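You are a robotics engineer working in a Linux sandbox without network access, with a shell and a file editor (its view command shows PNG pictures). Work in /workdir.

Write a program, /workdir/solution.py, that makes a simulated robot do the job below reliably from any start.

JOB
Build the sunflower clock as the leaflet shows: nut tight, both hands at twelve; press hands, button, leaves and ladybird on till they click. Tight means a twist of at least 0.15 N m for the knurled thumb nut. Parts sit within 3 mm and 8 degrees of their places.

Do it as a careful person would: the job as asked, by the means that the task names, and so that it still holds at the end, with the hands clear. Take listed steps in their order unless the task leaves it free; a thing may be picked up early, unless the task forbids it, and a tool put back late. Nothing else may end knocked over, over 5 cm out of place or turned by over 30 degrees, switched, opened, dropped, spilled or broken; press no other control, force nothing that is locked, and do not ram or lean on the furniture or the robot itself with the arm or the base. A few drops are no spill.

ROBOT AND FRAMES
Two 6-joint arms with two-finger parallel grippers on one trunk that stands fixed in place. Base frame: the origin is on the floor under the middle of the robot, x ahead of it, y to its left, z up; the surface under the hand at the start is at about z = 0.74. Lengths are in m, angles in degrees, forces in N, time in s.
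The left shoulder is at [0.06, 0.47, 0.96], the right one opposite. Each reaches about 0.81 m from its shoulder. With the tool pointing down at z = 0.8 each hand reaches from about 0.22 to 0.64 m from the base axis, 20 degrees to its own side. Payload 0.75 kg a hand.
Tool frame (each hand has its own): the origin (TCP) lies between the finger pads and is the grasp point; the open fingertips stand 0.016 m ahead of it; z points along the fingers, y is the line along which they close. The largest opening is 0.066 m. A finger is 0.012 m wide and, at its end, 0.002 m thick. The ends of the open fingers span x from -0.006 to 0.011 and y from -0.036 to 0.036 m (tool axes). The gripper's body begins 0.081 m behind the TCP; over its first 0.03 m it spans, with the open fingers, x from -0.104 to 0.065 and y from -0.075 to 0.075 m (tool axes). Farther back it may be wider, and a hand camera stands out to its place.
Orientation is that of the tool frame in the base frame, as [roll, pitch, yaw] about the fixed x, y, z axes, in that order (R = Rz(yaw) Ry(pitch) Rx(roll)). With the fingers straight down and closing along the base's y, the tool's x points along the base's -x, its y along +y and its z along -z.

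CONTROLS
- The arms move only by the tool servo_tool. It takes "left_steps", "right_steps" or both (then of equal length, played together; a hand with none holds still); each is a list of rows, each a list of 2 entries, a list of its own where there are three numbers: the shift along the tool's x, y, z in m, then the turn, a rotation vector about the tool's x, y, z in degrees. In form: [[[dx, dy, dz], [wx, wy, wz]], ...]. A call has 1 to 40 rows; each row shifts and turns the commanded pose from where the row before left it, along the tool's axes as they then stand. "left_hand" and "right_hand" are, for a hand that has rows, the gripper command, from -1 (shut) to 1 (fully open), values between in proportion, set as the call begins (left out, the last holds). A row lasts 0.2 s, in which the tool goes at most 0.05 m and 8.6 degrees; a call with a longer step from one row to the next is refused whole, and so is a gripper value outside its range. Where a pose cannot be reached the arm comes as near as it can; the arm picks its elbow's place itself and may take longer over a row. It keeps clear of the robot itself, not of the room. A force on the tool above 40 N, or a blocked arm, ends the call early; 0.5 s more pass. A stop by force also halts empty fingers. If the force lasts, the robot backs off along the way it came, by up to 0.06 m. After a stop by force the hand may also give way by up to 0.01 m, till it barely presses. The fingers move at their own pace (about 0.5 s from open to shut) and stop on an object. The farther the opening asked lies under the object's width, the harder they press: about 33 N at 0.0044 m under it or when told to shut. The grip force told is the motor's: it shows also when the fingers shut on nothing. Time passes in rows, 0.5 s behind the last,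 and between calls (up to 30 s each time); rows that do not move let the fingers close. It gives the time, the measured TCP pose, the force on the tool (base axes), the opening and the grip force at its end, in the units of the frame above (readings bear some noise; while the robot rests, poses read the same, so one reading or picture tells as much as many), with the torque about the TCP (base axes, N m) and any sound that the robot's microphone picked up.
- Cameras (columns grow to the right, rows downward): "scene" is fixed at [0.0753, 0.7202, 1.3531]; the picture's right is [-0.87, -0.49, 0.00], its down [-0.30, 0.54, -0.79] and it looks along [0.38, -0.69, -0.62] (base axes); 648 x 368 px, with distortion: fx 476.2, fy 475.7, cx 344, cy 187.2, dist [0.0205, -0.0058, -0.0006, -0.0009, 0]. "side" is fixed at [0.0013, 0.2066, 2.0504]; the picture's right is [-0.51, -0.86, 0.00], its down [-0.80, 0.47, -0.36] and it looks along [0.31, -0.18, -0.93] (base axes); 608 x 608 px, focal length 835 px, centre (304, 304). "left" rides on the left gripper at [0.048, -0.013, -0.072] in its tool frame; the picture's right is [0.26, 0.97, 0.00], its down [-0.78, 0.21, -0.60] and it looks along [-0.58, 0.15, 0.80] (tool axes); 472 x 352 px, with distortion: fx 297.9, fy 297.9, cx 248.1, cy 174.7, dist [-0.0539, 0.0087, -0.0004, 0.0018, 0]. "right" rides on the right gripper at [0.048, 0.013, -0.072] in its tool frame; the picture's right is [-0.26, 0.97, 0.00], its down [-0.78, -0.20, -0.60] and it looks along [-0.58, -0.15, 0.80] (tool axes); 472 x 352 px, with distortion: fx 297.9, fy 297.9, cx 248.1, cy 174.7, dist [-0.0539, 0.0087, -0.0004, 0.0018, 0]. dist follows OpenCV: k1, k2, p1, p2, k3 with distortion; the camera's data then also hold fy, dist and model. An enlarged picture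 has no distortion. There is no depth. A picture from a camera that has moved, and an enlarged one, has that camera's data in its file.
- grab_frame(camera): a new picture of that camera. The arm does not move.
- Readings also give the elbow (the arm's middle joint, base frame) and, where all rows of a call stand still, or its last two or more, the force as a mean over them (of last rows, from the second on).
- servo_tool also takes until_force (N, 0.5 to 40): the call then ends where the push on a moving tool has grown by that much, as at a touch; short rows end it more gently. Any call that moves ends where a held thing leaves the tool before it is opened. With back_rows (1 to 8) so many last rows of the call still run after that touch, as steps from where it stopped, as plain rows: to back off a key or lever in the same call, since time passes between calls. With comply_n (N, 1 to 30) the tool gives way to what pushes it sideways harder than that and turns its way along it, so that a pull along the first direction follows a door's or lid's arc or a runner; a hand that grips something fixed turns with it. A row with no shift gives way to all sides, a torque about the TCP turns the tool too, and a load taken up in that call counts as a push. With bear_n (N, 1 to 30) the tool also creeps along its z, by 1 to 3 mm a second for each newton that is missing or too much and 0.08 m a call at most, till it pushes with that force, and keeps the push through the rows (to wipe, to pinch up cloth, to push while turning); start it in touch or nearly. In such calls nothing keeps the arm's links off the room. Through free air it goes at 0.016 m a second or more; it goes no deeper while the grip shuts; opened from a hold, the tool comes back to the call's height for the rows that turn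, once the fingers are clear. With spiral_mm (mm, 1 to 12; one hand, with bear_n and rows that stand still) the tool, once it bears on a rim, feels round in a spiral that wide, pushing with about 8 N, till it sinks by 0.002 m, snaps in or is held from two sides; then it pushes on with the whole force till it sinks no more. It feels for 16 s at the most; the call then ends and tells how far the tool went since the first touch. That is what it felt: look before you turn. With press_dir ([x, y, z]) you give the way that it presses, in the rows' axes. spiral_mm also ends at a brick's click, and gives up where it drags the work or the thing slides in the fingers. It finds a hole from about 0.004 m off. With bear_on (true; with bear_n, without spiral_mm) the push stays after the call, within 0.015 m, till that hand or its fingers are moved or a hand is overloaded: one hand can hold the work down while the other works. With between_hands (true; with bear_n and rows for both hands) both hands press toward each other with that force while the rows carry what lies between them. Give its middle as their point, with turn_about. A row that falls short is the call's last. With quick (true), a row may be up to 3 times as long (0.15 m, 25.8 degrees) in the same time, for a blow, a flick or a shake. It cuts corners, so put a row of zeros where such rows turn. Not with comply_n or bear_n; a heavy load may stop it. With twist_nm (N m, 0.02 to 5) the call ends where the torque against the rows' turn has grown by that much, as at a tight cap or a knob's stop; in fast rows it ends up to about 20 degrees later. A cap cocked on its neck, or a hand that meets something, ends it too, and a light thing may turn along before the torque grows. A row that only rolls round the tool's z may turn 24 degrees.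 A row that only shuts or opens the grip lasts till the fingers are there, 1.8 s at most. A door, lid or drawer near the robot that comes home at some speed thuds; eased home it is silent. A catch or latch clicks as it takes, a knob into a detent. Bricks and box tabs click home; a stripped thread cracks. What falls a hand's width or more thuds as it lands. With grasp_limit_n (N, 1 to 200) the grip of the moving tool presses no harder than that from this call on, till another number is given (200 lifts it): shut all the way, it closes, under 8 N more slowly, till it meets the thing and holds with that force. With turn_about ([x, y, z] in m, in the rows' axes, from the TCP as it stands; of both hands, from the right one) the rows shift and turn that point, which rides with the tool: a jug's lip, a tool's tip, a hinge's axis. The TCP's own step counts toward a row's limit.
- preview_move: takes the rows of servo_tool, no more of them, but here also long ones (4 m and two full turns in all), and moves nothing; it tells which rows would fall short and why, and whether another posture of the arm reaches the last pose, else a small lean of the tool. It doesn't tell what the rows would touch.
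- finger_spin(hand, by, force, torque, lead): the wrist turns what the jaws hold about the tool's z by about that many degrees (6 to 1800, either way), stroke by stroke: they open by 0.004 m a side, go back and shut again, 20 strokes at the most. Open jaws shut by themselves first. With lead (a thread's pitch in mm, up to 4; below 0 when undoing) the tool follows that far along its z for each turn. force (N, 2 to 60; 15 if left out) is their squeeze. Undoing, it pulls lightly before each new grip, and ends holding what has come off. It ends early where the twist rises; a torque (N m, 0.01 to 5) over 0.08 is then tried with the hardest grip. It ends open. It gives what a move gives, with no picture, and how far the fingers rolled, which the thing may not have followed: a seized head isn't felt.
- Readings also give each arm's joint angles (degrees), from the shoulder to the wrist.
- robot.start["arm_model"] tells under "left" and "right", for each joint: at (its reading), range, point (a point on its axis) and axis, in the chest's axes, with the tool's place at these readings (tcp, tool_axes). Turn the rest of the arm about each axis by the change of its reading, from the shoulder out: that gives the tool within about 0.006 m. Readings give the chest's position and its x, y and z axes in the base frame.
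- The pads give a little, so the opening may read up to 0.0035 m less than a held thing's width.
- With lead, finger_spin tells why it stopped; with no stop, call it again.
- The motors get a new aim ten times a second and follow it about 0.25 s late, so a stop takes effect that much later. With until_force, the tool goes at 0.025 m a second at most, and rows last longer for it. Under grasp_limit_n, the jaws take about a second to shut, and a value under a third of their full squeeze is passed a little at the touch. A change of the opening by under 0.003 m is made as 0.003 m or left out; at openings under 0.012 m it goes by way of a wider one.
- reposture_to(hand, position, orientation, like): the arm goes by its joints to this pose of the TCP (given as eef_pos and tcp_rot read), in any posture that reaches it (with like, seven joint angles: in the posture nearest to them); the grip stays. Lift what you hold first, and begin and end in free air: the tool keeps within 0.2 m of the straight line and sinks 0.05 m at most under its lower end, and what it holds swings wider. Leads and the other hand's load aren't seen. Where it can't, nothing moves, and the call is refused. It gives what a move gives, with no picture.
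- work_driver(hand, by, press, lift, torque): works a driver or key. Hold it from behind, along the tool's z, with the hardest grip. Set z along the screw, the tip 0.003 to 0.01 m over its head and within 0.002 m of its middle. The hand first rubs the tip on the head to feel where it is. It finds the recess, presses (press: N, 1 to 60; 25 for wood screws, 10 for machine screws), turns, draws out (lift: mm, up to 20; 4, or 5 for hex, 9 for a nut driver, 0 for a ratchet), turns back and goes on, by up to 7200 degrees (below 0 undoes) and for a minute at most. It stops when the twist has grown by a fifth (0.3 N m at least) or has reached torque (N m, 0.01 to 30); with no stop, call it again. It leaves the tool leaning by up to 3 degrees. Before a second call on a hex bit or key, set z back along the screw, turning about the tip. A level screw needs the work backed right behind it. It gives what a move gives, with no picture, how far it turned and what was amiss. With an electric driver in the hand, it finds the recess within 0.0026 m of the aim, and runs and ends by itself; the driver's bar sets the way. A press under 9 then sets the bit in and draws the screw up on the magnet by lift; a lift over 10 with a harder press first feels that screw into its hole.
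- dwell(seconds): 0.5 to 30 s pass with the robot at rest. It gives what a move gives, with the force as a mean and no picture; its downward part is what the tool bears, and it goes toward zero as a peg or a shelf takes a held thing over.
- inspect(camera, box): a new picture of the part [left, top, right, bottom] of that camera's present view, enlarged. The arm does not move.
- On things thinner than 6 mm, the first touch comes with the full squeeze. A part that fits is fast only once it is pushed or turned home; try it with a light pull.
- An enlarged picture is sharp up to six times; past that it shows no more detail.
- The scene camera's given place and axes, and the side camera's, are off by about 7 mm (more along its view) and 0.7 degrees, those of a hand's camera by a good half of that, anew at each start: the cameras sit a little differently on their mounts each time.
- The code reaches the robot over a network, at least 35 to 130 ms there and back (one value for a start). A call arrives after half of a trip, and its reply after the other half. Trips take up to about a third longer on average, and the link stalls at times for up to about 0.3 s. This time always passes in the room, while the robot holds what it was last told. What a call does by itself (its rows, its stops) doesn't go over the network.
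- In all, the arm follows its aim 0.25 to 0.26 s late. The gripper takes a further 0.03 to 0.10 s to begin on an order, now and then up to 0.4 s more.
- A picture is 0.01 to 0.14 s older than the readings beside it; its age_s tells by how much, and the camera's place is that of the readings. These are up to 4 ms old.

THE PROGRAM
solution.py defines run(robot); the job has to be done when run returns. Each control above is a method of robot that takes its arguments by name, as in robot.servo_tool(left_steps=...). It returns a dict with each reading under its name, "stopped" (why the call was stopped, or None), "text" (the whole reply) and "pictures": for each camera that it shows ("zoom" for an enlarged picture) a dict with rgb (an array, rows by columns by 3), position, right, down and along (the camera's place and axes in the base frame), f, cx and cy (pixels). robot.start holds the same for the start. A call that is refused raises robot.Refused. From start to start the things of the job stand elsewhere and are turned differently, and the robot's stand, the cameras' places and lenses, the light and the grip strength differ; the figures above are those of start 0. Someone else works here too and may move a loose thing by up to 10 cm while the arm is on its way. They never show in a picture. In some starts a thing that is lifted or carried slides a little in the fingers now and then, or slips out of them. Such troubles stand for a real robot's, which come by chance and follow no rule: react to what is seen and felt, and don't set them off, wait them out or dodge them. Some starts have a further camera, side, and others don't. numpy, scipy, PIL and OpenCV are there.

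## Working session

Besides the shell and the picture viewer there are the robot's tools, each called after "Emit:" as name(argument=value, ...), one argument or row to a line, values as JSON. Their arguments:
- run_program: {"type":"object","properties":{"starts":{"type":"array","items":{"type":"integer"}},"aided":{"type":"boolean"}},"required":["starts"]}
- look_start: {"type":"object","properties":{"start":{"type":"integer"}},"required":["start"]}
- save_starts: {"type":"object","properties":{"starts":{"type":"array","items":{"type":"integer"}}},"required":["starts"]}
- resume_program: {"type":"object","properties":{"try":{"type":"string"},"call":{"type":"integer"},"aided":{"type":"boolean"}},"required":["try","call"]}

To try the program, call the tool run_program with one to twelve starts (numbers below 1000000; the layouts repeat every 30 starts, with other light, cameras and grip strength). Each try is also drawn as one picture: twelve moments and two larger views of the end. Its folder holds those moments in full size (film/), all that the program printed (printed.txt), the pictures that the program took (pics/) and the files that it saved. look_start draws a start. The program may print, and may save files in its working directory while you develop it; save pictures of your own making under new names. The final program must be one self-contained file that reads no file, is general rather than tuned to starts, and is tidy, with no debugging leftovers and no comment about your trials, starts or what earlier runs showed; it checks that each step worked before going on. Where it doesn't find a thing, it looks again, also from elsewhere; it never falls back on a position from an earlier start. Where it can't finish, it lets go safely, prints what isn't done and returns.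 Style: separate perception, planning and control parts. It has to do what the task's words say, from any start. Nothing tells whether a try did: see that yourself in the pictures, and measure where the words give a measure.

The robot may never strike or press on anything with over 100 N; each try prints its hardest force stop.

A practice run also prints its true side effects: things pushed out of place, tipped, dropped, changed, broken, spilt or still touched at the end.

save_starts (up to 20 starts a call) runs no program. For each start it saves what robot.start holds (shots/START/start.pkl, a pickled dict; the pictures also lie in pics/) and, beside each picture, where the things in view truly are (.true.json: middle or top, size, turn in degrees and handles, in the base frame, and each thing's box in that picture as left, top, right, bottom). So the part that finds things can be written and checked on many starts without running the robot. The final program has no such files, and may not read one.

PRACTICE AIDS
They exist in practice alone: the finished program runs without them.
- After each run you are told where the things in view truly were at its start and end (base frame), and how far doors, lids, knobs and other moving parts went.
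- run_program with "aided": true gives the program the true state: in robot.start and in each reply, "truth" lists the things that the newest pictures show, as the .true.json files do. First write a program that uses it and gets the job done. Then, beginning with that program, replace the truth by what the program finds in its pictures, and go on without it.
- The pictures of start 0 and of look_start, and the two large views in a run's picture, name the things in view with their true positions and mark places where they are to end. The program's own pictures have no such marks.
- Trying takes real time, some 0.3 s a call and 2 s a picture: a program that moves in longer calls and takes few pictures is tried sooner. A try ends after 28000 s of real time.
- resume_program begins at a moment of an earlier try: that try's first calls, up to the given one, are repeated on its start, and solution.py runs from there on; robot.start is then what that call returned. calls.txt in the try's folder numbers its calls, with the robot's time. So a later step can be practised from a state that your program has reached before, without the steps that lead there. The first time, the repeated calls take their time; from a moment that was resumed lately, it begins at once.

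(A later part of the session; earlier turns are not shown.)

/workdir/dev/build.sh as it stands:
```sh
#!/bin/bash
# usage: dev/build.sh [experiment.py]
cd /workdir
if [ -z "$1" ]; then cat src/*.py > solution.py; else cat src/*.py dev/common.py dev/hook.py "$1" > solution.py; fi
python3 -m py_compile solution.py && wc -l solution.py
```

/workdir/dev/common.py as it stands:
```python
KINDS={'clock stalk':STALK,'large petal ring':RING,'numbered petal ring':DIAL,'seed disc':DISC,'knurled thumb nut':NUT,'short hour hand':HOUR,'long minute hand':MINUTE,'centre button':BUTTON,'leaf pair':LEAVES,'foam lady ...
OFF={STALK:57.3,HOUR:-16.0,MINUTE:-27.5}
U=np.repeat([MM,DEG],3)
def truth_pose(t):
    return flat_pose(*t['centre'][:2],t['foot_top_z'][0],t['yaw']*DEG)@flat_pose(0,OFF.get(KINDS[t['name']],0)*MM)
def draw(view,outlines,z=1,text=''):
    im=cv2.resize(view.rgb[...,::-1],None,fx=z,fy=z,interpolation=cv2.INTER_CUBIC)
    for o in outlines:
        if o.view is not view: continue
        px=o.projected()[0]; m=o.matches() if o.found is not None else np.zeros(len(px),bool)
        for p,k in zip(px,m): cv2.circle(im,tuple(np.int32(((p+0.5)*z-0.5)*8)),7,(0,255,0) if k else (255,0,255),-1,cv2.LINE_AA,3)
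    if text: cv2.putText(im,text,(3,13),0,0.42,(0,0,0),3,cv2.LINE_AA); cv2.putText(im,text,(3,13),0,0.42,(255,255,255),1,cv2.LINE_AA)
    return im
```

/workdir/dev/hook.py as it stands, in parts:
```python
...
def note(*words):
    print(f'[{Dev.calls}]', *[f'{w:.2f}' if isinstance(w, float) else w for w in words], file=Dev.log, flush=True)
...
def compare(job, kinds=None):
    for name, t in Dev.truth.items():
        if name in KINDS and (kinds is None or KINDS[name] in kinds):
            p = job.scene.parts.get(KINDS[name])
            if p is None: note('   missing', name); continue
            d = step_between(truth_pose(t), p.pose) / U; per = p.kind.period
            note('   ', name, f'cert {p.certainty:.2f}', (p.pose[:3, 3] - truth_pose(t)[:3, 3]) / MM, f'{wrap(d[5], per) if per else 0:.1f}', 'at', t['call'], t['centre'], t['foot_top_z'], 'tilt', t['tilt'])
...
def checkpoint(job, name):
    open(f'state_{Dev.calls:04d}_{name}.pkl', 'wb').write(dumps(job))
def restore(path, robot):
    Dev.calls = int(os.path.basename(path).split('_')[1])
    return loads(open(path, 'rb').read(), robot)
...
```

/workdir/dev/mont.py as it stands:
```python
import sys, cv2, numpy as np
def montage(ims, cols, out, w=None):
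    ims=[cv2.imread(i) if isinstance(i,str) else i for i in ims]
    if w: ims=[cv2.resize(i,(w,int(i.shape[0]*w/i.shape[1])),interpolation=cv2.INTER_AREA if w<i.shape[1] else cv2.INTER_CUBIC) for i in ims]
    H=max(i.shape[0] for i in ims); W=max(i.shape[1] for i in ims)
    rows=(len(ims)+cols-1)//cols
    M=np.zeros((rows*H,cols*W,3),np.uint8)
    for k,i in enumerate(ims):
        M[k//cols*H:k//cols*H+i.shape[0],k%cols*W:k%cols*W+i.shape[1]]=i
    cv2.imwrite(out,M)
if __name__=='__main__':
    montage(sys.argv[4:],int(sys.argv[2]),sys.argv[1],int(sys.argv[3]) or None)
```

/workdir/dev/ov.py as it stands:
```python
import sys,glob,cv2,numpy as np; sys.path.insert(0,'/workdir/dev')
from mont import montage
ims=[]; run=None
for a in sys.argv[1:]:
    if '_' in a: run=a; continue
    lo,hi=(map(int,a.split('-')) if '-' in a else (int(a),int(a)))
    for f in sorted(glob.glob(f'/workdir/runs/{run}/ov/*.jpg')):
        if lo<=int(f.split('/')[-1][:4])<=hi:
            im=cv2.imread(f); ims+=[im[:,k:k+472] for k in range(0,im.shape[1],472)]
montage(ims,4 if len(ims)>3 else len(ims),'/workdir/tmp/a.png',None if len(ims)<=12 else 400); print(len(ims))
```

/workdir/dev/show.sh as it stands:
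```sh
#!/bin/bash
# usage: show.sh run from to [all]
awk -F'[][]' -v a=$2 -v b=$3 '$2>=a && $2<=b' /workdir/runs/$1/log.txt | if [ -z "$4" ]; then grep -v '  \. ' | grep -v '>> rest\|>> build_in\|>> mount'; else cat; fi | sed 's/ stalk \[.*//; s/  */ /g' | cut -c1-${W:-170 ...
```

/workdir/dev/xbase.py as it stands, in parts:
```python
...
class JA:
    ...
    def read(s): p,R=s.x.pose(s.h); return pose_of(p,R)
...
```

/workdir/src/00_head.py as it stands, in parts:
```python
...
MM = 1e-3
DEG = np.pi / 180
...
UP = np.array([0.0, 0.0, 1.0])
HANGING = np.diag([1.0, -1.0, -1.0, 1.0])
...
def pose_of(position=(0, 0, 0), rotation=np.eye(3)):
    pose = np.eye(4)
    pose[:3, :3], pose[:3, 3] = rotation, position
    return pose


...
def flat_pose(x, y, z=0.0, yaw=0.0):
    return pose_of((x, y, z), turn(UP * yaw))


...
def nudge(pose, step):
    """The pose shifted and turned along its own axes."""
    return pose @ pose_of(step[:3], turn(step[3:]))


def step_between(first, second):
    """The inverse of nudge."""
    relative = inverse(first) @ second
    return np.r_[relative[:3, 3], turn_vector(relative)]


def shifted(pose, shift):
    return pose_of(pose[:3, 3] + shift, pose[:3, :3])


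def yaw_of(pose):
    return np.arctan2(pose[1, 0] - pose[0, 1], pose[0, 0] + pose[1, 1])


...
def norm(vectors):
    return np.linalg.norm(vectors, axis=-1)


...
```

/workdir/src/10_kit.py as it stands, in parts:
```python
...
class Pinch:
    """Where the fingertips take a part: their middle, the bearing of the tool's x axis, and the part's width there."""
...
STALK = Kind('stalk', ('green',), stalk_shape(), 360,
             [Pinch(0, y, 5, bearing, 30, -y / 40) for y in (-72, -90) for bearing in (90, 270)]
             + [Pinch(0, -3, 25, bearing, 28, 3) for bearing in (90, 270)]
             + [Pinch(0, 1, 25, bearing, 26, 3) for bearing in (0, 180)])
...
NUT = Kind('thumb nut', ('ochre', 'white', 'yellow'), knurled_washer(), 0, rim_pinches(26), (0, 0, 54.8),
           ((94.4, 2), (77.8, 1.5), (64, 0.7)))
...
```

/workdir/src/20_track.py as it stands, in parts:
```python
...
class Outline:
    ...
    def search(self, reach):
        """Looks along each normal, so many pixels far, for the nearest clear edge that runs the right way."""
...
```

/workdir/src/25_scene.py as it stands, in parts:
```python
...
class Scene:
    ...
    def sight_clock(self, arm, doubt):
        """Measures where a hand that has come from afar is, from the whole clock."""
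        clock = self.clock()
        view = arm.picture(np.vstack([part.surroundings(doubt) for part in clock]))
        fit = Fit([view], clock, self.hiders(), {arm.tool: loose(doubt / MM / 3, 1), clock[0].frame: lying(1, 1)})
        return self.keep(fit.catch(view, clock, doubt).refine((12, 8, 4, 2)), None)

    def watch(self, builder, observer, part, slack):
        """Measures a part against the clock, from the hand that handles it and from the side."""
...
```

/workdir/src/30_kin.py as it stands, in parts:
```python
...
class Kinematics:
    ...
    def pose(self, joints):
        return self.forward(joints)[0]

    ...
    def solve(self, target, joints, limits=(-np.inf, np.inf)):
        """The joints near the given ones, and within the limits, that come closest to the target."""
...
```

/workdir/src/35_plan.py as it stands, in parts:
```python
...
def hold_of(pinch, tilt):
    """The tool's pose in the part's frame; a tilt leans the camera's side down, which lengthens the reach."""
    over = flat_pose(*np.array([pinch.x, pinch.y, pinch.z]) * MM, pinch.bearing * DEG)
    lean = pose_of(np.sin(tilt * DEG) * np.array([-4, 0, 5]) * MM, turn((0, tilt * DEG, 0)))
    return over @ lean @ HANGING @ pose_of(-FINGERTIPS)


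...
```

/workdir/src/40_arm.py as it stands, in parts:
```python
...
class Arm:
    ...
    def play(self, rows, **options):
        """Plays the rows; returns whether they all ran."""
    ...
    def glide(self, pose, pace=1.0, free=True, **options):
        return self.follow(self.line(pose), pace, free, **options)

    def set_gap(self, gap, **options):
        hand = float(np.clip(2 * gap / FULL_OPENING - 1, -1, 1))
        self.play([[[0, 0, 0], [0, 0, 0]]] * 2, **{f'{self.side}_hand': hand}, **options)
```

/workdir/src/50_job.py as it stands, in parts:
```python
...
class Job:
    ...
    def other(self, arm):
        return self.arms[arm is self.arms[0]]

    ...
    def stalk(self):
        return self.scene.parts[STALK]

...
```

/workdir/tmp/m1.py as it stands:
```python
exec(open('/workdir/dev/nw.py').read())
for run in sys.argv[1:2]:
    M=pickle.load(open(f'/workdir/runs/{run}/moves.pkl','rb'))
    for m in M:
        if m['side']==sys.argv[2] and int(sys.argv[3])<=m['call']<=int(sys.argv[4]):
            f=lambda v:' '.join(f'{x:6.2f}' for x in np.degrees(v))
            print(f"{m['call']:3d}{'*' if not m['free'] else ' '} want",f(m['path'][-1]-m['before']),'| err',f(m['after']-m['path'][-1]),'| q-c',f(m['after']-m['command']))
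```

View /workdir/start0/pics/000_side.png

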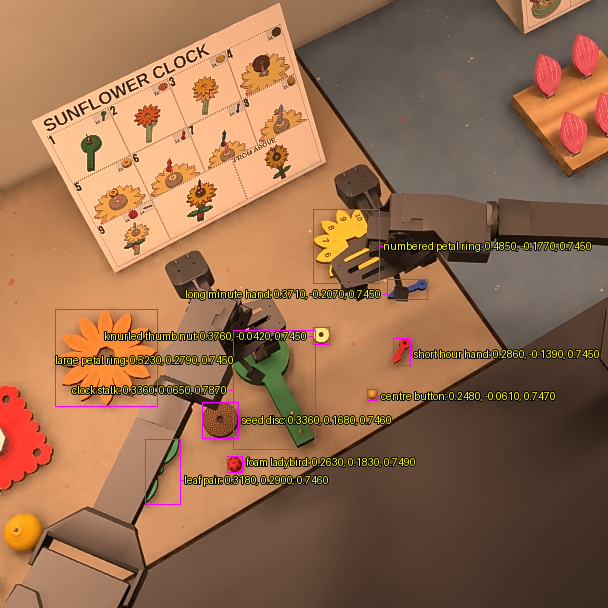

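```bash
cd /workdir; grep -v '  \. ' runs/017_start0/log.txt | python3 -c "
import sys,re
for l in sys.stdin:
    m=re.search(r'\] (\S+ \S+ \S+ \S+) (.*)',l); t=m.group(2)
    r=re.search(r'\(row (\d+): (.*?); short by (\S+)',t)
    print(m.group(1), (f'x={0.37-0.01*int(r.group(1)):.2f}',r.group(2),r.group(3)) if r else t[:100])
"
```

```text
0.15 0.76 180 0 ('x=0.22', "the arm would meet the robot's body", '0.009')
0.15 0.76 90 0 ('x=0.23', "the arm would meet the robot's body", '0.006')
0.15 0.76 0 0 ('x=0.19', "the arm would meet the robot's body", '0.012')
0.15 0.76 117 20 ('x=0.25', "the arm would meet the robot's body", '0.011')
0.15 0.76 117 40 ('x=0.27', "the arm would meet the robot's body", '0.007')
0.15 0.76 90 40 ('x=0.24', "the arm would meet the robot's body", '0.011')
0.15 0.76 90 55 ('x=0.24', "the arm would meet the robot's body", '0.011')
0.15 0.76 70 40 ('x=0.23', "the arm would meet the robot's body", '0.005')
0.15 0.80 180 0 ('x=0.19', "the arm would meet the robot's body", '0.004')
0.15 0.80 90 0 ('x=0.22', "the arm would meet the robot's body", '0.011')
0.15 0.80 0 0 ('x=0.19', "the arm would meet the robot's body", '0.005')
0.15 0.80 117 20 ('x=0.23', "the arm would meet the robot's body", '0.012')
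0.15 0.80 117 40 ('x=0.25', "the arm would meet the robot's body", '0.004')
0.15 0.80 90 40 ('x=0.23', "the arm would meet the robot's body", '0.006')
0.15 0.80 90 55 ('x=0.24', "the arm would meet the robot's body", '0.01')
0.15 0.80 70 40 ('x=0.22', "the arm would meet the robot's body", '0.004')
0.15 0.85 180 0 every row is in reach
0.15 0.85 90 0 every row is in reach
0.15 0.85 0 0 every row is in reach
0.15 0.85 117 20 every row is in reach
0.15 0.85 117 40 ('x=0.21', 'joint 4, 6 at its end (1 is at the shoulder)', '0.011')
0.15 0.85 90 40 ('x=0.15', "the arm would meet the robot's body", '0.007')
0.15 0.85 90 55 every row is in reach
0.15 0.85 70 40 ('x=0.17', "the arm would meet the robot's body", '0.01')
0.30 0.76 180 0 ('x=0.22', "the arm would meet the robot's body", '0.012')
0.30 0.76 90 0 ('x=0.24', "the arm would meet the robot's body", '0.005')
0.30 0.76 0 0 ('x=0.19', "the arm would meet the robot's body", '0.012')
0.30 0.76 117 20 ('x=0.25', "the arm would meet the robot's body", '0.011')
0.30 0.76 117 40 ('x=0.28', 'joint 6 at its end (1 is at the shoulder)', '0.012')
0.30 0.76 90 40 ('x=0.24', "the arm would meet the robot's body", '0.011')
0.30 0.76 90 55 ('x=0.29', 'joint 6 at its end (1 is at the shoulder)', '0.005')
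0.30 0.76 70 40 ('x=0.23', "the arm would meet the robot's body", '0.005')
0.30 0.80 180 0 ('x=0.19', "the arm would meet the robot's body", '0.004')
0.30 0.80 90 0 ('x=0.22', "the arm would meet the robot's body", '0.011')
0.30 0.80 0 0 ('x=0.19', "the arm would meet the robot's body", '0.005')
0.30 0.80 117 20 ('x=0.24', "the arm would meet the robot's body", '0.005')
0.30 0.80 117 40 ('x=0.25', "the arm would meet the robot's body", '0.004')
0.30 0.80 90 40 ('x=0.23', "the arm would meet the robot's body", '0.006')
0.30 0.80 90 55 ('x=0.24', 'joint 6 at its end (1 is at the shoulder)', '0.01')
0.30 0.80 70 40 ('x=0.22', "the arm would meet the robot's body", '0.005')
0.30 0.85 180 0 ('x=0.17', "the arm would meet the robot's body", '0.006')
0.30 0.85 90 0 ('x=0.19', "the arm would meet the robot's body", '0.004')
0.30 0.85 0 0 ('x=0.16', "the arm would meet the robot's body", '0.005')
0.30 0.85 117 20 ('x=0.20', "the arm would meet the robot's body", '0.009')
0.30 0.85 117 40 ('x=0.20', "the arm would meet the robot's body", '0.005')
0.30 0.85 90 40 ('x=0.20', "the arm would meet the robot's body", '0.011')
0.30 0.85 90 55 ('x=0.20', "the arm would meet the robot's body", '0.009')
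0.30 0.85 70 40 ('x=0.20', "the arm would meet the robot's body", '0.01')
```

```bash
cd /workdir; cat > dev/x3.py <<'E'
def nut_pose(job, arm, z, x=1.0, yaw=None):
    h = hold_of(Pinch(0, 0, z, 0, 26), 0) @ pose_of(((4 - x) * MM, 0, 0))
    return flat_pose(*job.scene.parts[NUT].pose[:3, 3], yaw_of(arm.pose @ HANGING) if yaw is None else yaw) @ h
def grip_nut(job, arm, n=3):
    nut = job.scene.parts[NUT]
    for _ in range(n):
        arm.glide(nut_pose(job, arm, 1.5), 0.2)
        job.scene.watch(arm, job.other(arm), nut, [0.2, 0.2, 1, 0.5, 0.5, 5])
        e = step_between(nut_pose(job, arm, 1.5), arm.pose) / U
        note('err', e, 'nut', nut.frame.local[:3, 3] / MM)
        if norm(e[:3]) < 1.3: break
def roll(arm, by, step=22, **o):
    n = int(np.ceil(abs(by) / step))
    ran = arm.play([[[0, 0, 0], [0, 0, by / n]]] * n, **o)
    if ran: arm.command = arm.kinematics.solve(nudge(arm.kinematics.pose(arm.command), np.r_[0, 0, 0, 0, 0, by * DEG]), arm.command + np.r_[0, 0, 0, 0, 0, by * DEG])
    note('roll', np.degrees(arm.joints), np.degrees(arm.command))
    return ran
def experiment(robot):
    job = restore('/workdir/runs/015_start3/state_0365_thumb.pkl', robot)
    left, right = job.arms; nut = job.scene.parts[NUT]; stalk = job.stalk
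    nut.frame.local = flat_pose(0, 0, 0.061)
    left.command = left.joints + np.radians([0, 0.7, 0, 0, -0.3, 0]); left.lead[:] = 0
    hold = hold_of(Pinch(0, -150, 6, 270, 30), 40)
    left.glide(shifted(left.pose, 0.03 * UP))
    left.glide(shifted(stalk.pose @ hold, 0.05 * UP)); left.set_gap(0.05)
    for h, d in ((0.025, 0.012), (0.004, 0.004), (0, 0.003), (0, 0.002)):
        note(job.scene.sight_clock(left, d)); left.glide(shifted(stalk.pose @ hold, h * UP)); note(step_between(stalk.pose @ hold, left.pose) / U)
    left.set_gap(0, grasp_limit_n=14)
    job.scene.sight_clock(left, 0.004); job.scene.sight_clock(right, 0.004); compare(job, [STALK, NUT])
    checkpoint(job, 'held')
    roll(right, -120); job.scene.sight_clock(right, 0.005)
    for k in range(2):
        grip_nut(job, right)
        right.set_gap(0, grasp_limit_n=14)
        for _ in range(3): roll(right, 80, twist_nm=0.2)
        right.set_gap(0.036)
        job.scene.watch(right, left, nut, [0.2, 0.2, 2, 0.5, 0.5, 5]); note('nut', nut.frame.local[:3, 3] / MM); compare(job, [NUT, STALK])
        roll(right, -240); job.scene.watch(right, left, nut, [0.2, 0.2, 1, 0.5, 0.5, 5])
    checkpoint(job, 'two')
E
dev/build.sh dev/x3.py
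```

```text
1800 solution.py
```

Emit:
resume_program(
  try="015_start3",
  call=365,
  aided=true,
)

```text
start 3: the program ran to its end; ended at 370 s after 54 calls; force stops 0; side effects: sc stalk is still touched; picture: runs/018_start3/film.png
truly, at the start (base frame, m): clock stalk middle [0.373, 0.063, 0.787], turned -95.0 degrees; large petal ring middle [0.411, 0.26, 0.745], turned 81.0 degrees; numbered petal ring middle [0.491, -0.115, 0.745], turned 167.0 degrees; seed disc middle [0.554, 0.093, 0.746], turned 77.0 degrees; knurled thumb nut middle [0.347, -0.049, 0.745], turned -138.0 degrees; short hour hand middle [0.303, -0.127, 0.745], turned -10.0 degrees; long minute hand middle [0.291, -0.206, 0.745], turned 133.0 degrees; centre button middle [0.285, -0.028, 0.747], turned 41.0 degrees; leaf pair middle [0.238, 0.227, 0.746], turned -108.0 degrees; foam ladybird middle [0.302, 0.392, 0.749], turned 83.0 degrees; spire middle [0.282, 0.435, 0.758], turned -90.0 degrees
truly, at the end (base frame, m): clock stalk middle [0.29, 0.058, 0.789], turned -174.0 degrees; large petal ring middle [0.297, 0.001, 0.768], turned -173.0 degrees; numbered petal ring middle [0.295, 0.001, 0.779], turned -174.0 degrees; seed disc middle [0.297, 0.001, 0.791], turned -58.0 degrees; knurled thumb nut middle [0.296, 0.001, 0.805], turned -170.0 degrees; short hour hand middle [0.303, -0.127, 0.745], turned -10.0 degrees; long minute hand middle [0.291, -0.206, 0.745], turned 133.0 degrees; centre button middle [0.263, -0.109, 0.747], turned 39.0 degrees; leaf pair middle [0.238, 0.227, 0.746], turned -108.0 degrees; foam ladybird middle [0.302, 0.392, 0.749], turned 83.0 degrees; spire middle [0.282, 0.435, 0.758], turned -90.0 degrees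; onion dome middle [0.332, 0.505, 0.77], turned -90.0 degrees; pavilion roof middle [0.482, 0.495, 0.763], turned -86.0 degrees; leaflet middle [0.754, 0.036, 0.873], turned -93.0 degrees
calls 419 real 85 cpu 8
```

```bash
cd /workdir; W=230 dev/show.sh 018_start3 300 470 a; python3 dev/ov.py 018_start3 376-400
```

```text
[366] . servo_ l 2 t 322.10 F [0.4, -0.5, -2.9] M [-0.09, -0.08, -0.01] gap 64.60 
[367] . servo_ l 20 t 327.10 F [-2.2, 2.0, 1.2] M [0.02, -0.01, 0.06] gap 64.60 
[368] . servo_ l 2 {'left_hand': 0.52} t 328.40 F [-1.4, 1.4, 1.4] [-1.82, 1.62, 1.23] M [-0.06, 0.0, 0.0] gap 49.80 
[369] True
[370] . servo_ l 1 t 329.60 F [-0.8, 1.0, 2.1] M [0.13, -0.01, -0.05] gap 49.80 
[370] [-17.46 -1.71 -20.39 0.26 0.02 0.03]
[371] True
[372] . servo_ l 2 t 331.10 F [-2.3, 1.0, 2.7] M [0.13, -0.02, -0.03] gap 49.80 
[372] [-2.01 0.68 -2.75 0.1 0.35 -0.1 ]
[373] True
[374] . servo_ l 1 t 332.30 F [1.2, -1.3, 1.5] M [0.06, -0.04, -0.03] gap 49.80 
[374] [-1.22 0.62 0.57 -0.37 -0.28 0.11]
[375] True
[376] . servo_ l 1 t 333.50 F [0.9, -0.9, -3.2] M [-0.14, 0.03, 0.02] gap 49.80 
[376] [ 1.94 -1.12 0.04 0.59 0.34 -0.43]
[377] . servo_ l 2 {'left_hand': -1.0, 'grasp_limit_n': 14} t 335.50 F [1.8, -0.5, -0.5] [1.96, -1.2, -1.85] M [-0.11, -0.14, 0.09] gap 28.90 
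[379] clock stalk cert 1.00 [ 1.59 1.27 -0. ] 1.9 at 379 [0.291, 0.059, 0.788] [0.74, 0.836] tilt 0
[379] knurled thumb nut cert 1.00 [ 1.48 1.39 -0. ] 0.0 at 379 [0.297, 0.002, 0.806] [0.801, 0.811] tilt 0
[380] . servo_ r 6 t 338.10 F [2.3, 4.3, -1.5] M [-0.02, 0.02, 0.01] gap 33.80 
[380] roll [ 64.04 40.51 68.58 -1.28 67.52 -122.7 ] [ 64.14 41.34 70.34 -0.92 63.87 -123.06]
[382] . servo_ r 7 t 340.50 F [0.5, 0.2, 2.2] M [-0.03, 0.05, -0.02] gap 33.80 
[384] err [-0.01 0.37 -7.92 1.27 1.04 -0. ] nut [-0.23 0.02 60.5 ]
[385] . servo_ r 2 t 342.20 F [-2.9, -6.3, 0.2] M [0.08, -0.06, 0.04] gap 33.80 
[387] err [-2.13 2.01 -1.17 0.18 -0.36 -0. ] nut [-0.24 0.05 60.51]
[388] . servo_ r 1 t 343.70 F [-3.0, -5.2, 1.0] M [0.04, 0.02, -0.02] gap 33.80 
[390] err [-2.36 1.63 -0.95 0.18 -0.26 -0. ] nut [-0.36 0.09 60.44]
[391] . servo_ r 2 {'right_hand': -1.0, 'grasp_limit_n': 14} t 345.80 F [-1.7, -5.9, 1.3] [-1.44, -3.67, 1.31] M [0.01, -0.09, -0.01] gap 26.20 
[392] . servo_ r 4 {'twist_nm': 0.2} t 347.10 F [0.1, 0.9, 1.6] M [-0.15, 0.09, 0.08] gap 26.20 
[392] roll [ 64.57 43.85 68.65 -2.17 67.75 -42.57] [ 64.62 46.44 69.69 -1.93 64.13 -41.98]
[393] . servo_ r 4 {'twist_nm': 0.2} t 348.50 F [0.1, 0.5, 1.2] M [-0.14, 0.06, 0.07] gap 26.20 
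[393] roll [64.3 43.79 68.7 -2.17 67.82 37.2 ] [64.6 46.44 69.68 -1.86 64.14 37.97]
[394] . servo_ r 4 {'twist_nm': 0.2} t 349.90 F [0.6, -1.3, -0.2] M [-0.07, 0.08, 0.02] gap 26.20 
[394] roll [ 64.05 43.81 68.71 -2.27 67.87 117.16] [ 64.59 46.41 69.75 -1.85 64.05 117.96]
[395] . servo_ r 2 {'right_hand': 0.09} t 350.90 F [0.2, -1.5, 0.8] [-0.01, -0.3, 0.75] M [-0.1, 0.08, -0.02] gap 36.30 
[397] nut [-0.42 0.21 59.9 ]
[397] clock stalk cert 1.00 [2.94 5.07 0. ] 3.6 at 397 [0.29, 0.059, 0.788] [0.74, 0.836] tilt 0
[397] knurled thumb nut cert 1.00 [ 3.25 4.72 -0.1 ] 0.0 at 397 [0.296, 0.002, 0.806] [0.8, 0.811] tilt 0
[398] . servo_ r 11 t 354.40 F [0.1, 1.4, -0.1] M [-0.11, 0.06, 0.0] gap 36.30 
[398] roll [ 64.29 43.83 68.75 -2.2 67.56 -121.89] [ 64.62 46.4 69.77 -1.94 64.04 -121.97]
[401] . servo_ r 1 t 355.80 F [0.9, 2.3, 1.0] M [-0.12, 0.03, 0.0] gap 36.30 
[403] err [-1.3 0.13 2.28 -0.04 -0.1 0. ] nut [-0.4 0.14 59.98]
[404] . servo_ r 2 t 357.40 F [0.4, 1.4, -1.6] M [0.06, -0.02, -0.02] gap 36.30 
[406] err [-2.35 2.26 2.29 -0.71 -0.44 -0. ] nut [-0.4 0.18 59.95]
[407] . servo_ r 1 t 358.70 F [1.5, 2.3, -2.2] M [-0.11, 0.02, -0.01] gap 36.30 
[409] err [-1.12 0.88 1.8 -0.39 -0.22 -0. ] nut [-0.42 0.16 59.92]
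[410] . servo_ r 2 {'right_hand': -1.0, 'grasp_limit_n': 14} t 360.90 F [0.0, 2.0, 0.4] [1.48, 2.77, -0.8] M [0.1, -0.06, 0.01] gap 26.20 
[411] . servo_ r 4 {'twist_nm': 0.2} t 362.30 F [1.7, 4.6, -0.3] M [-0.01, 0.01, 0.04] gap 26.20 
[411] roll [ 64.15 43.63 69.28 -2.27 66.68 -43.42] [ 64.34 44.66 70.38 -2.07 63.13 -42.25]
[412] . servo_ r 4 {'twist_nm': 0.2} t 363.60 F [-0.1, 0.3, -0.1] M [0.09, -0.08, 0.03] gap 26.20 
[412] roll [64.19 43.65 69.19 -2.33 66.95 37.08] [64.32 44.67 70.37 -2.01 63.13 37.7 ]
[413] . servo_ r 4 {'twist_nm': 0.2} t 365.00 F [-1.4, -1.1, -0.3] M [0.09, -0.14, 0.03] gap 26.20 
[413] roll [ 64.15 43.58 69.27 -2.29 66.86 116.88] [ 64.31 44.64 70.43 -1.99 63.04 117.69]
[414] . servo_ r 2 {'right_hand': 0.09} t 366.20 F [1.1, 2.5, -2.2] [0.68, 1.35, -2.38] M [-0.08, 0.06, -0.05] gap 36.30 
[416] nut [-0.36 0.08 59.43]
[416] clock stalk cert 1.00 [ 3.27 4.94 -0. ] 3.7 at 416 [0.29, 0.058, 0.788] [0.74, 0.837] tilt 1
[416] knurled thumb nut cert 1.00 [ 3.46 4.54 -0.57] 0.0 at 416 [0.296, 0.001, 0.805] [0.8, 0.81] tilt 1
[417] . servo_ r 11 t 369.50 F [-1.2, -1.3, -1.9] M [0.13, -0.05, 0.01] gap 36.30 
[417] roll [ 64.17 43.47 69.19 -2.4 67. -122.12] [ 64.34 44.63 70.45 -2.09 63.03 -122.24]
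13
```

View /workdir/tmp/a.png

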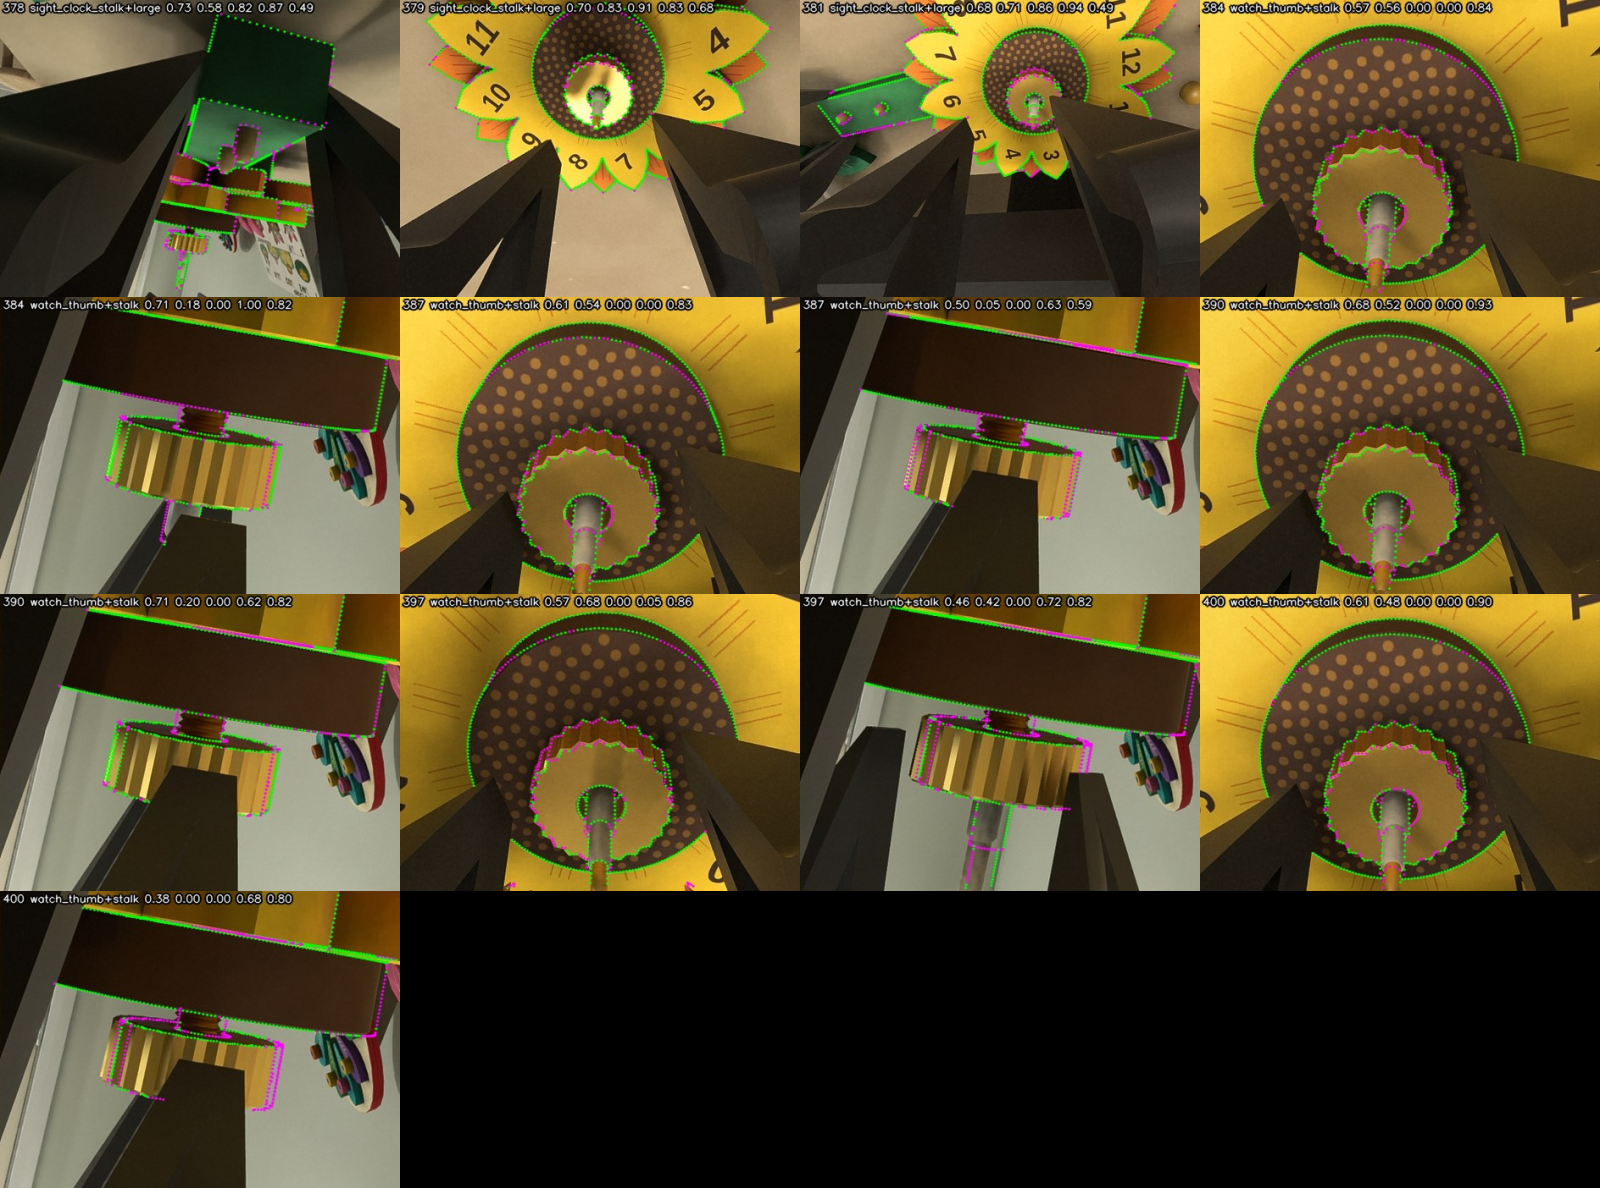

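```bash
cd /workdir; python3 - <<'E'
s=open('dev/x3.py').read()
s=s[:s.index('def experiment')]
open('dev/xnut.py','w').write(s)
s+='''def experiment(robot):
    job = restore('/workdir/runs/018_start3/state_0419_two.pkl', robot)
    left, right = job.arms; nut = job.scene.parts[NUT]; stalk = job.stalk
    for k in range(9):
        grip_nut(job, right, 1)
        right.set_gap(0, grasp_limit_n=14)
        done = False
        for _ in range(4):
            if not roll(right, 60, 10, twist_nm=0.2): done = True; break
        if done: break
        right.set_gap(0.036)
        roll(right, -240); job.scene.watch(right, left, nut, [0.2, 0.2, 1, 0.5, 0.5, 5]); note('nut', nut.frame.local[:3, 3] / MM); compare(job, [NUT])
    job.scene.watch(right, left, nut, [0.2, 0.2, 1, 0.5, 0.5, 5]); note('nut', nut.frame.local[:3, 3] / MM); compare(job, [NUT])
    checkpoint(job, 'tight')
'''
open('dev/x3.py','w').write(s)
E
dev/build.sh dev/x3.py
```

```text
1792 solution.py
```

Emit:
resume_program(
  try="018_start3",
  call=419,
  aided=true,
)

```text
start 3: the program ran to its end; ended at 501 s after 105 calls; force stops 0; side effects: sc stalk is still touched; sc nut is still touched; picture: runs/019_start3/film.png
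truly, at the start (base frame, m): clock stalk middle [0.373, 0.063, 0.787], turned -95.0 degrees; large petal ring middle [0.411, 0.26, 0.745], turned 81.0 degrees; numbered petal ring middle [0.491, -0.115, 0.745], turned 167.0 degrees; seed disc middle [0.554, 0.093, 0.746], turned 77.0 degrees; knurled thumb nut middle [0.347, -0.049, 0.745], turned -138.0 degrees; short hour hand middle [0.303, -0.127, 0.745], turned -10.0 degrees; long minute hand middle [0.291, -0.206, 0.745], turned 133.0 degrees; centre button middle [0.285, -0.028, 0.747], turned 41.0 degrees; leaf pair middle [0.238, 0.227, 0.746], turned -108.0 degrees; foam ladybird middle [0.302, 0.392, 0.749], turned 83.0 degrees; spire middle [0.282, 0.435, 0.758], turned -90.0 degrees
truly, at the end (base frame, m): clock stalk middle [0.295, 0.057, 0.79], turned -172.0 degrees; large petal ring middle [0.303, 0.001, 0.769], turned -172.0 degrees; numbered petal ring middle [0.303, 0.001, 0.779], turned -173.0 degrees; seed disc middle [0.304, 0.001, 0.791], turned -57.0 degrees; knurled thumb nut middle [0.303, 0.0, 0.802], turned -116.0 degrees; short hour hand middle [0.303, -0.127, 0.745], turned -10.0 degrees; long minute hand middle [0.291, -0.206, 0.745], turned 133.0 degrees; centre button middle [0.263, -0.109, 0.747], turned 39.0 degrees; leaf pair middle [0.238, 0.227, 0.746], turned -108.0 degrees; foam ladybird middle [0.302, 0.392, 0.749], turned 83.0 degrees; spire middle [0.282, 0.435, 0.758], turned -90.0 degrees; onion dome middle [0.332, 0.505, 0.77], turned -90.0 degrees; pavilion roof middle [0.482, 0.495, 0.763], turned -86.0 degrees
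calls 524 real 315 cpu 10
```

```bash
cd /workdir; W=200 dev/show.sh 019_start3 300 670 a | grep -v 'roll \[' | sed 's/F \[.*\] M/M/' | tail -70
```

```text
[449] . servo_ r 6 {'twist_nm': 0.2} t 408.30 M [0.03, 0.07, 0.04] gap 4.40 
[450] . servo_ r 6 {'twist_nm': 0.2} t 410.10 M [-0.13, 0.03, 0.07] gap 4.40 
[451] . servo_ r 6 {'twist_nm': 0.2} t 411.90 M [-0.14, 0.04, 0.04] gap 4.40 
[452] . servo_ r 2 {'right_hand': 0.09} t 413.00 M [-0.03, 0.03, 0.0] gap 36.30 
[453] . servo_ r 11 t 415.80 M [-0.05, 0.01, -0.01] gap 36.30 
[455] nut [-0.52 0.09 58.55]
[455] knurled thumb nut cert 1.00 [ 6.38 5.57 -0.45] 0.0 at 455 [0.293, -0.001, 0.804] [0.799, 0.809] tilt 1
[456] . servo_ r 1 t 417.30 M [-0.06, 0.11, 0.01] gap 36.30 
[458] err [-0.69 -0.83 -4.45 0.56 0.25 -0. ] nut [-0.52 0.09 58.55]
[459] . servo_ r 2 {'right_hand': -1.0, 'grasp_limit_n': 14} t 419.60 M [0.05, 0.02, -0.02] gap 25.60 
[460] . servo_ r 6 {'twist_nm': 0.2} t 421.40 M [-0.13, 0.03, 0.08] gap 25.50 
[461] . servo_ r 6 {'twist_nm': 0.2} t 423.20 M [0.12, -0.08, 0.03] gap 25.60 
[462] . servo_ r 6 {'twist_nm': 0.2} t 424.90 M [-0.07, 0.11, 0.0] gap 25.60 
[463] . servo_ r 6 {'twist_nm': 0.2} t 426.80 M [0.06, 0.0, 0.02] gap 25.60 
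[464] . servo_ r 2 {'right_hand': 0.09} t 427.90 M [0.06, 0.01, -0.03] gap 35.50 
[465] . servo_ r 11 t 430.70 M [-0.09, 0.05, -0.01] gap 35.50 
[467] nut [-0.42 0.23 57.79]
[467] knurled thumb nut cert 1.00 [ 5.35 4.05 -0.21] 0.0 at 467 [0.294, 0.0, 0.804] [0.798, 0.809] tilt 1
[468] . servo_ r 1 t 432.30 M [-0.04, -0.01, 0.01] gap 35.50 
[470] err [-1.2 2.8 0.42 -0.45 0.28 -0. ] nut [-0.35 0.19 57.8 ]
[471] . servo_ r 2 {'right_hand': -1.0, 'grasp_limit_n': 14} t 434.60 M [0.05, 0.04, -0.05] gap 25.60 
[472] . servo_ r 6 {'twist_nm': 0.2} t 436.40 M [0.12, -0.02, 0.03] gap 25.60 
[473] . servo_ r 6 {'twist_nm': 0.2} t 438.10 M [0.21, -0.02, 0.05] gap 25.60 
[474] . servo_ r 6 {'twist_nm': 0.2} t 439.90 M [0.2, -0.04, 0.05] gap 25.60 
[475] . servo_ r 6 {'twist_nm': 0.2} t 441.70 M [-0.06, 0.07, 0.03] gap 25.60 
[476] . servo_ r 2 {'right_hand': 0.09} t 442.90 M [-0.13, 0.04, 0.05] gap 35.70 
[477] . servo_ r 11 t 445.70 M [-0.1, 0.03, -0.01] gap 35.70 
[479] nut [-0.31 0.26 57.47]
[479] knurled thumb nut cert 1.00 [ 5.79 5.18 -0.53] 0.0 at 479 [0.293, -0.001, 0.803] [0.798, 0.809] tilt 1
[480] . servo_ r 2 t 447.20 M [-0.11, -0.01, -0.01] gap 35.70 
[482] err [-1.12 0.78 2.05 0. -0.18 -0. ] nut [-0.34 0.24 57.46]
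[483] . servo_ r 2 {'right_hand': -1.0, 'grasp_limit_n': 14} t 449.40 M [0.16, -0.13, 0.03] gap 25.60 
[484] . servo_ r 6 {'twist_nm': 0.2} t 451.10 M [0.17, -0.15, 0.06] gap 25.60 
[485] . servo_ r 6 {'twist_nm': 0.2} t 453.00 M [-0.04, 0.21, 0.0] gap 25.60 
[486] . servo_ r 6 {'twist_nm': 0.2} t 454.80 M [0.06, -0.1, 0.04] gap 25.60 
[487] . servo_ r 6 {'twist_nm': 0.2} t 456.60 M [-0.12, 0.17, 0.03] gap 25.60 
[488] . servo_ r 2 {'right_hand': 0.09} t 458.00 M [-0.06, 0.1, 0.01] gap 35.70 
[489] . servo_ r 11 t 460.80 M [-0.09, 0.03, -0.03] gap 35.70 
[491] nut [-0.38 0.33 57.11]
[491] knurled thumb nut cert 1.00 [5.14 6.97 0.11] 0.0 at 491 [0.293, -0.002, 0.803] [0.797, 0.808] tilt 1
[492] . servo_ r 2 t 462.60 M [0.03, -0.03, -0.01] gap 35.70 
[494] err [-2.81 1.74 0.69 -0.42 -0.17 0. ] nut [-0.37 0.43 57.18]
[495] . servo_ r 2 {'right_hand': -1.0, 'grasp_limit_n': 14} t 464.90 M [0.21, -0.07, 0.05] gap 25.60 
[496] . servo_ r 6 {'twist_nm': 0.2} t 466.70 M [0.05, 0.08, 0.05] gap 25.60 
[497] . servo_ r 6 {'twist_nm': 0.2} t 468.40 M [0.22, -0.06, 0.05] gap 25.60 
[498] . servo_ r 6 {'twist_nm': 0.2} t 470.30 M [-0.1, -0.07, 0.05] gap 25.60 
[499] . servo_ r 6 {'twist_nm': 0.2} t 472.10 M [-0.05, 0.03, 0.03] gap 25.60 
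[500] . servo_ r 2 {'right_hand': 0.09} t 473.10 M [0.1, -0.06, -0.05] gap 35.70 
[501] . servo_ r 11 t 475.90 M [-0.02, -0.03, 0.01] gap 35.70 
[503] nut [-0.43 0.52 57.05]
[503] knurled thumb nut cert 1.00 [5.19 7.19 0.05] 0.0 at 503 [0.293, -0.002, 0.802] [0.797, 0.808] tilt 1
[504] . servo_ r 1 t 477.30 M [-0.1, 0.05, 0.03] gap 35.70 
[506] err [-1.69 1.89 2.78 -0.38 -0.03 -0. ] nut [-0.38 0.52 57.13]
[507] . servo_ r 2 {'right_hand': -1.0, 'grasp_limit_n': 14} t 479.40 M [-0.15, 0.07, -0.03] gap 25.60 
[508] . servo_ r 6 {'twist_nm': 0.2} t 481.20 M [0.0, 0.1, -0.02] gap 25.60 
[509] . servo_ r 6 {'twist_nm': 0.2} t 483.00 M [0.21, 0.14, 0.05] gap 25.60 
[510] . servo_ r 6 {'twist_nm': 0.2} t 484.80 M [0.2, 0.04, 0.06] gap 25.60 
[511] . servo_ r 6 {'twist_nm': 0.2} t 486.50 M [0.05, 0.07, 0.19] gap 25.60 
[512] . servo_ r 2 {'right_hand': 0.09} t 487.70 M [0.09, -0.01, -0.03] gap 35.70 
[513] . servo_ r 11 t 490.50 M [0.04, 0.03, -0.01] gap 35.70 
[515] nut [-0.38 0.55 57.09]
[515] knurled thumb nut cert 1.00 [5.02 7.26 1.09] 0.0 at 515 [0.294, -0.002, 0.802] [0.796, 0.807] tilt 1
[516] . servo_ r 1 t 491.90 M [0.09, -0.08, 0.05] gap 35.70 
[518] err [-2.84 3.87 2.76 -0.71 -0.37 -0. ] nut [-0.36 0.56 57.11]
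[519] . servo_ r 2 {'right_hand': -1.0, 'grasp_limit_n': 14} t 494.20 M [0.06, 0.01, 0.07] gap 25.80 
[520] . servo_ r 6 {'twist_nm': 0.2} t 497.30 M [-0.08, 0.15, 0.21] gap 25.60 
[521] . servo_ r 6 {'twist_nm': 0.2} t 499.10 M [0.04, 0.02, 0.06] gap 25.60 
[522] . servo_ r 6 {'twist_nm': 0.2} t 500.80 M [-0.04, 0.0, 0.04] gap 8.70 STOP stopped in row 6 (right hand): the held thing left the tool; the commanded pose is now the measured
[524] nut [-0.36 0.56 57.11]
[524] knurled thumb nut cert 1.00 [-3.9 5.51 1.11] 0.0 at 524 [0.303, 0.0, 0.802] [0.796, 0.807] tilt 1
```

```bash
cd /workdir; python3 tmp/m1.py 019_start3 right 0 600 | cut -c1-170; python3 dev/ov.py 019_start3 503-506 515-524
```

```text
420  want  -0.05   0.18   0.11   0.18  -0.16  -0.12 | err   0.04   0.16   0.14  -0.05  -0.28   0.05 | q-c   0.00  -2.07  -1.30  -0.61   3.57   0.08
432  want   0.16  -0.22  -0.07  -0.10  -0.35   0.19 | err  -0.19   0.04  -0.50   0.11   0.09  -0.21 | q-c  -0.45  -0.90  -1.36  -0.24   3.77  -0.55
444  want  -0.00   1.01  -0.44  -0.41   0.22   0.15 | err  -0.03  -0.68  -0.10   0.12   0.17  -0.13 | q-c  -0.40  -2.80  -1.26  -0.16   3.50  -0.60
456  want  -0.10   0.76  -0.18  -0.18  -0.71  -0.03 | err   0.04  -0.41  -0.13   0.13  -0.12  -0.11 | q-c  -0.11  -2.93  -1.36  -0.09   3.71  -0.65
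468  want   0.07   0.40  -0.35   0.59   0.14  -0.15 | err   0.00  -0.13   0.46  -0.28  -0.24   0.13 | q-c  -0.37  -2.90  -0.84  -0.66   3.12  -0.08
480  want  -0.05  -0.11  -0.06  -0.08  -0.68  -0.02 | err   0.00   0.42  -0.36   0.02   0.18  -0.34 | q-c  -0.37  -1.23  -1.39  -0.28   3.80  -0.47
492  want  -0.13   0.22  -0.60   0.15   0.49  -0.19 | err   0.07   0.01   0.15   0.12   0.13  -0.17 | q-c  -0.05  -2.58  -1.09  -0.41   3.46  -0.50
504  want  -0.10   0.05  -0.47   0.47  -0.22  -0.29 | err   0.03   0.28   0.06   0.03  -0.14   0.11 | q-c  -0.05  -2.31  -1.09  -0.43   3.67  -0.32
516  want  -0.27   0.15  -0.88   0.41   0.54  -0.43 | err   0.06   0.18   0.29  -0.07   0.26   0.00 | q-c  -0.00  -2.24  -0.82  -0.51   3.58  -0.37
10
```

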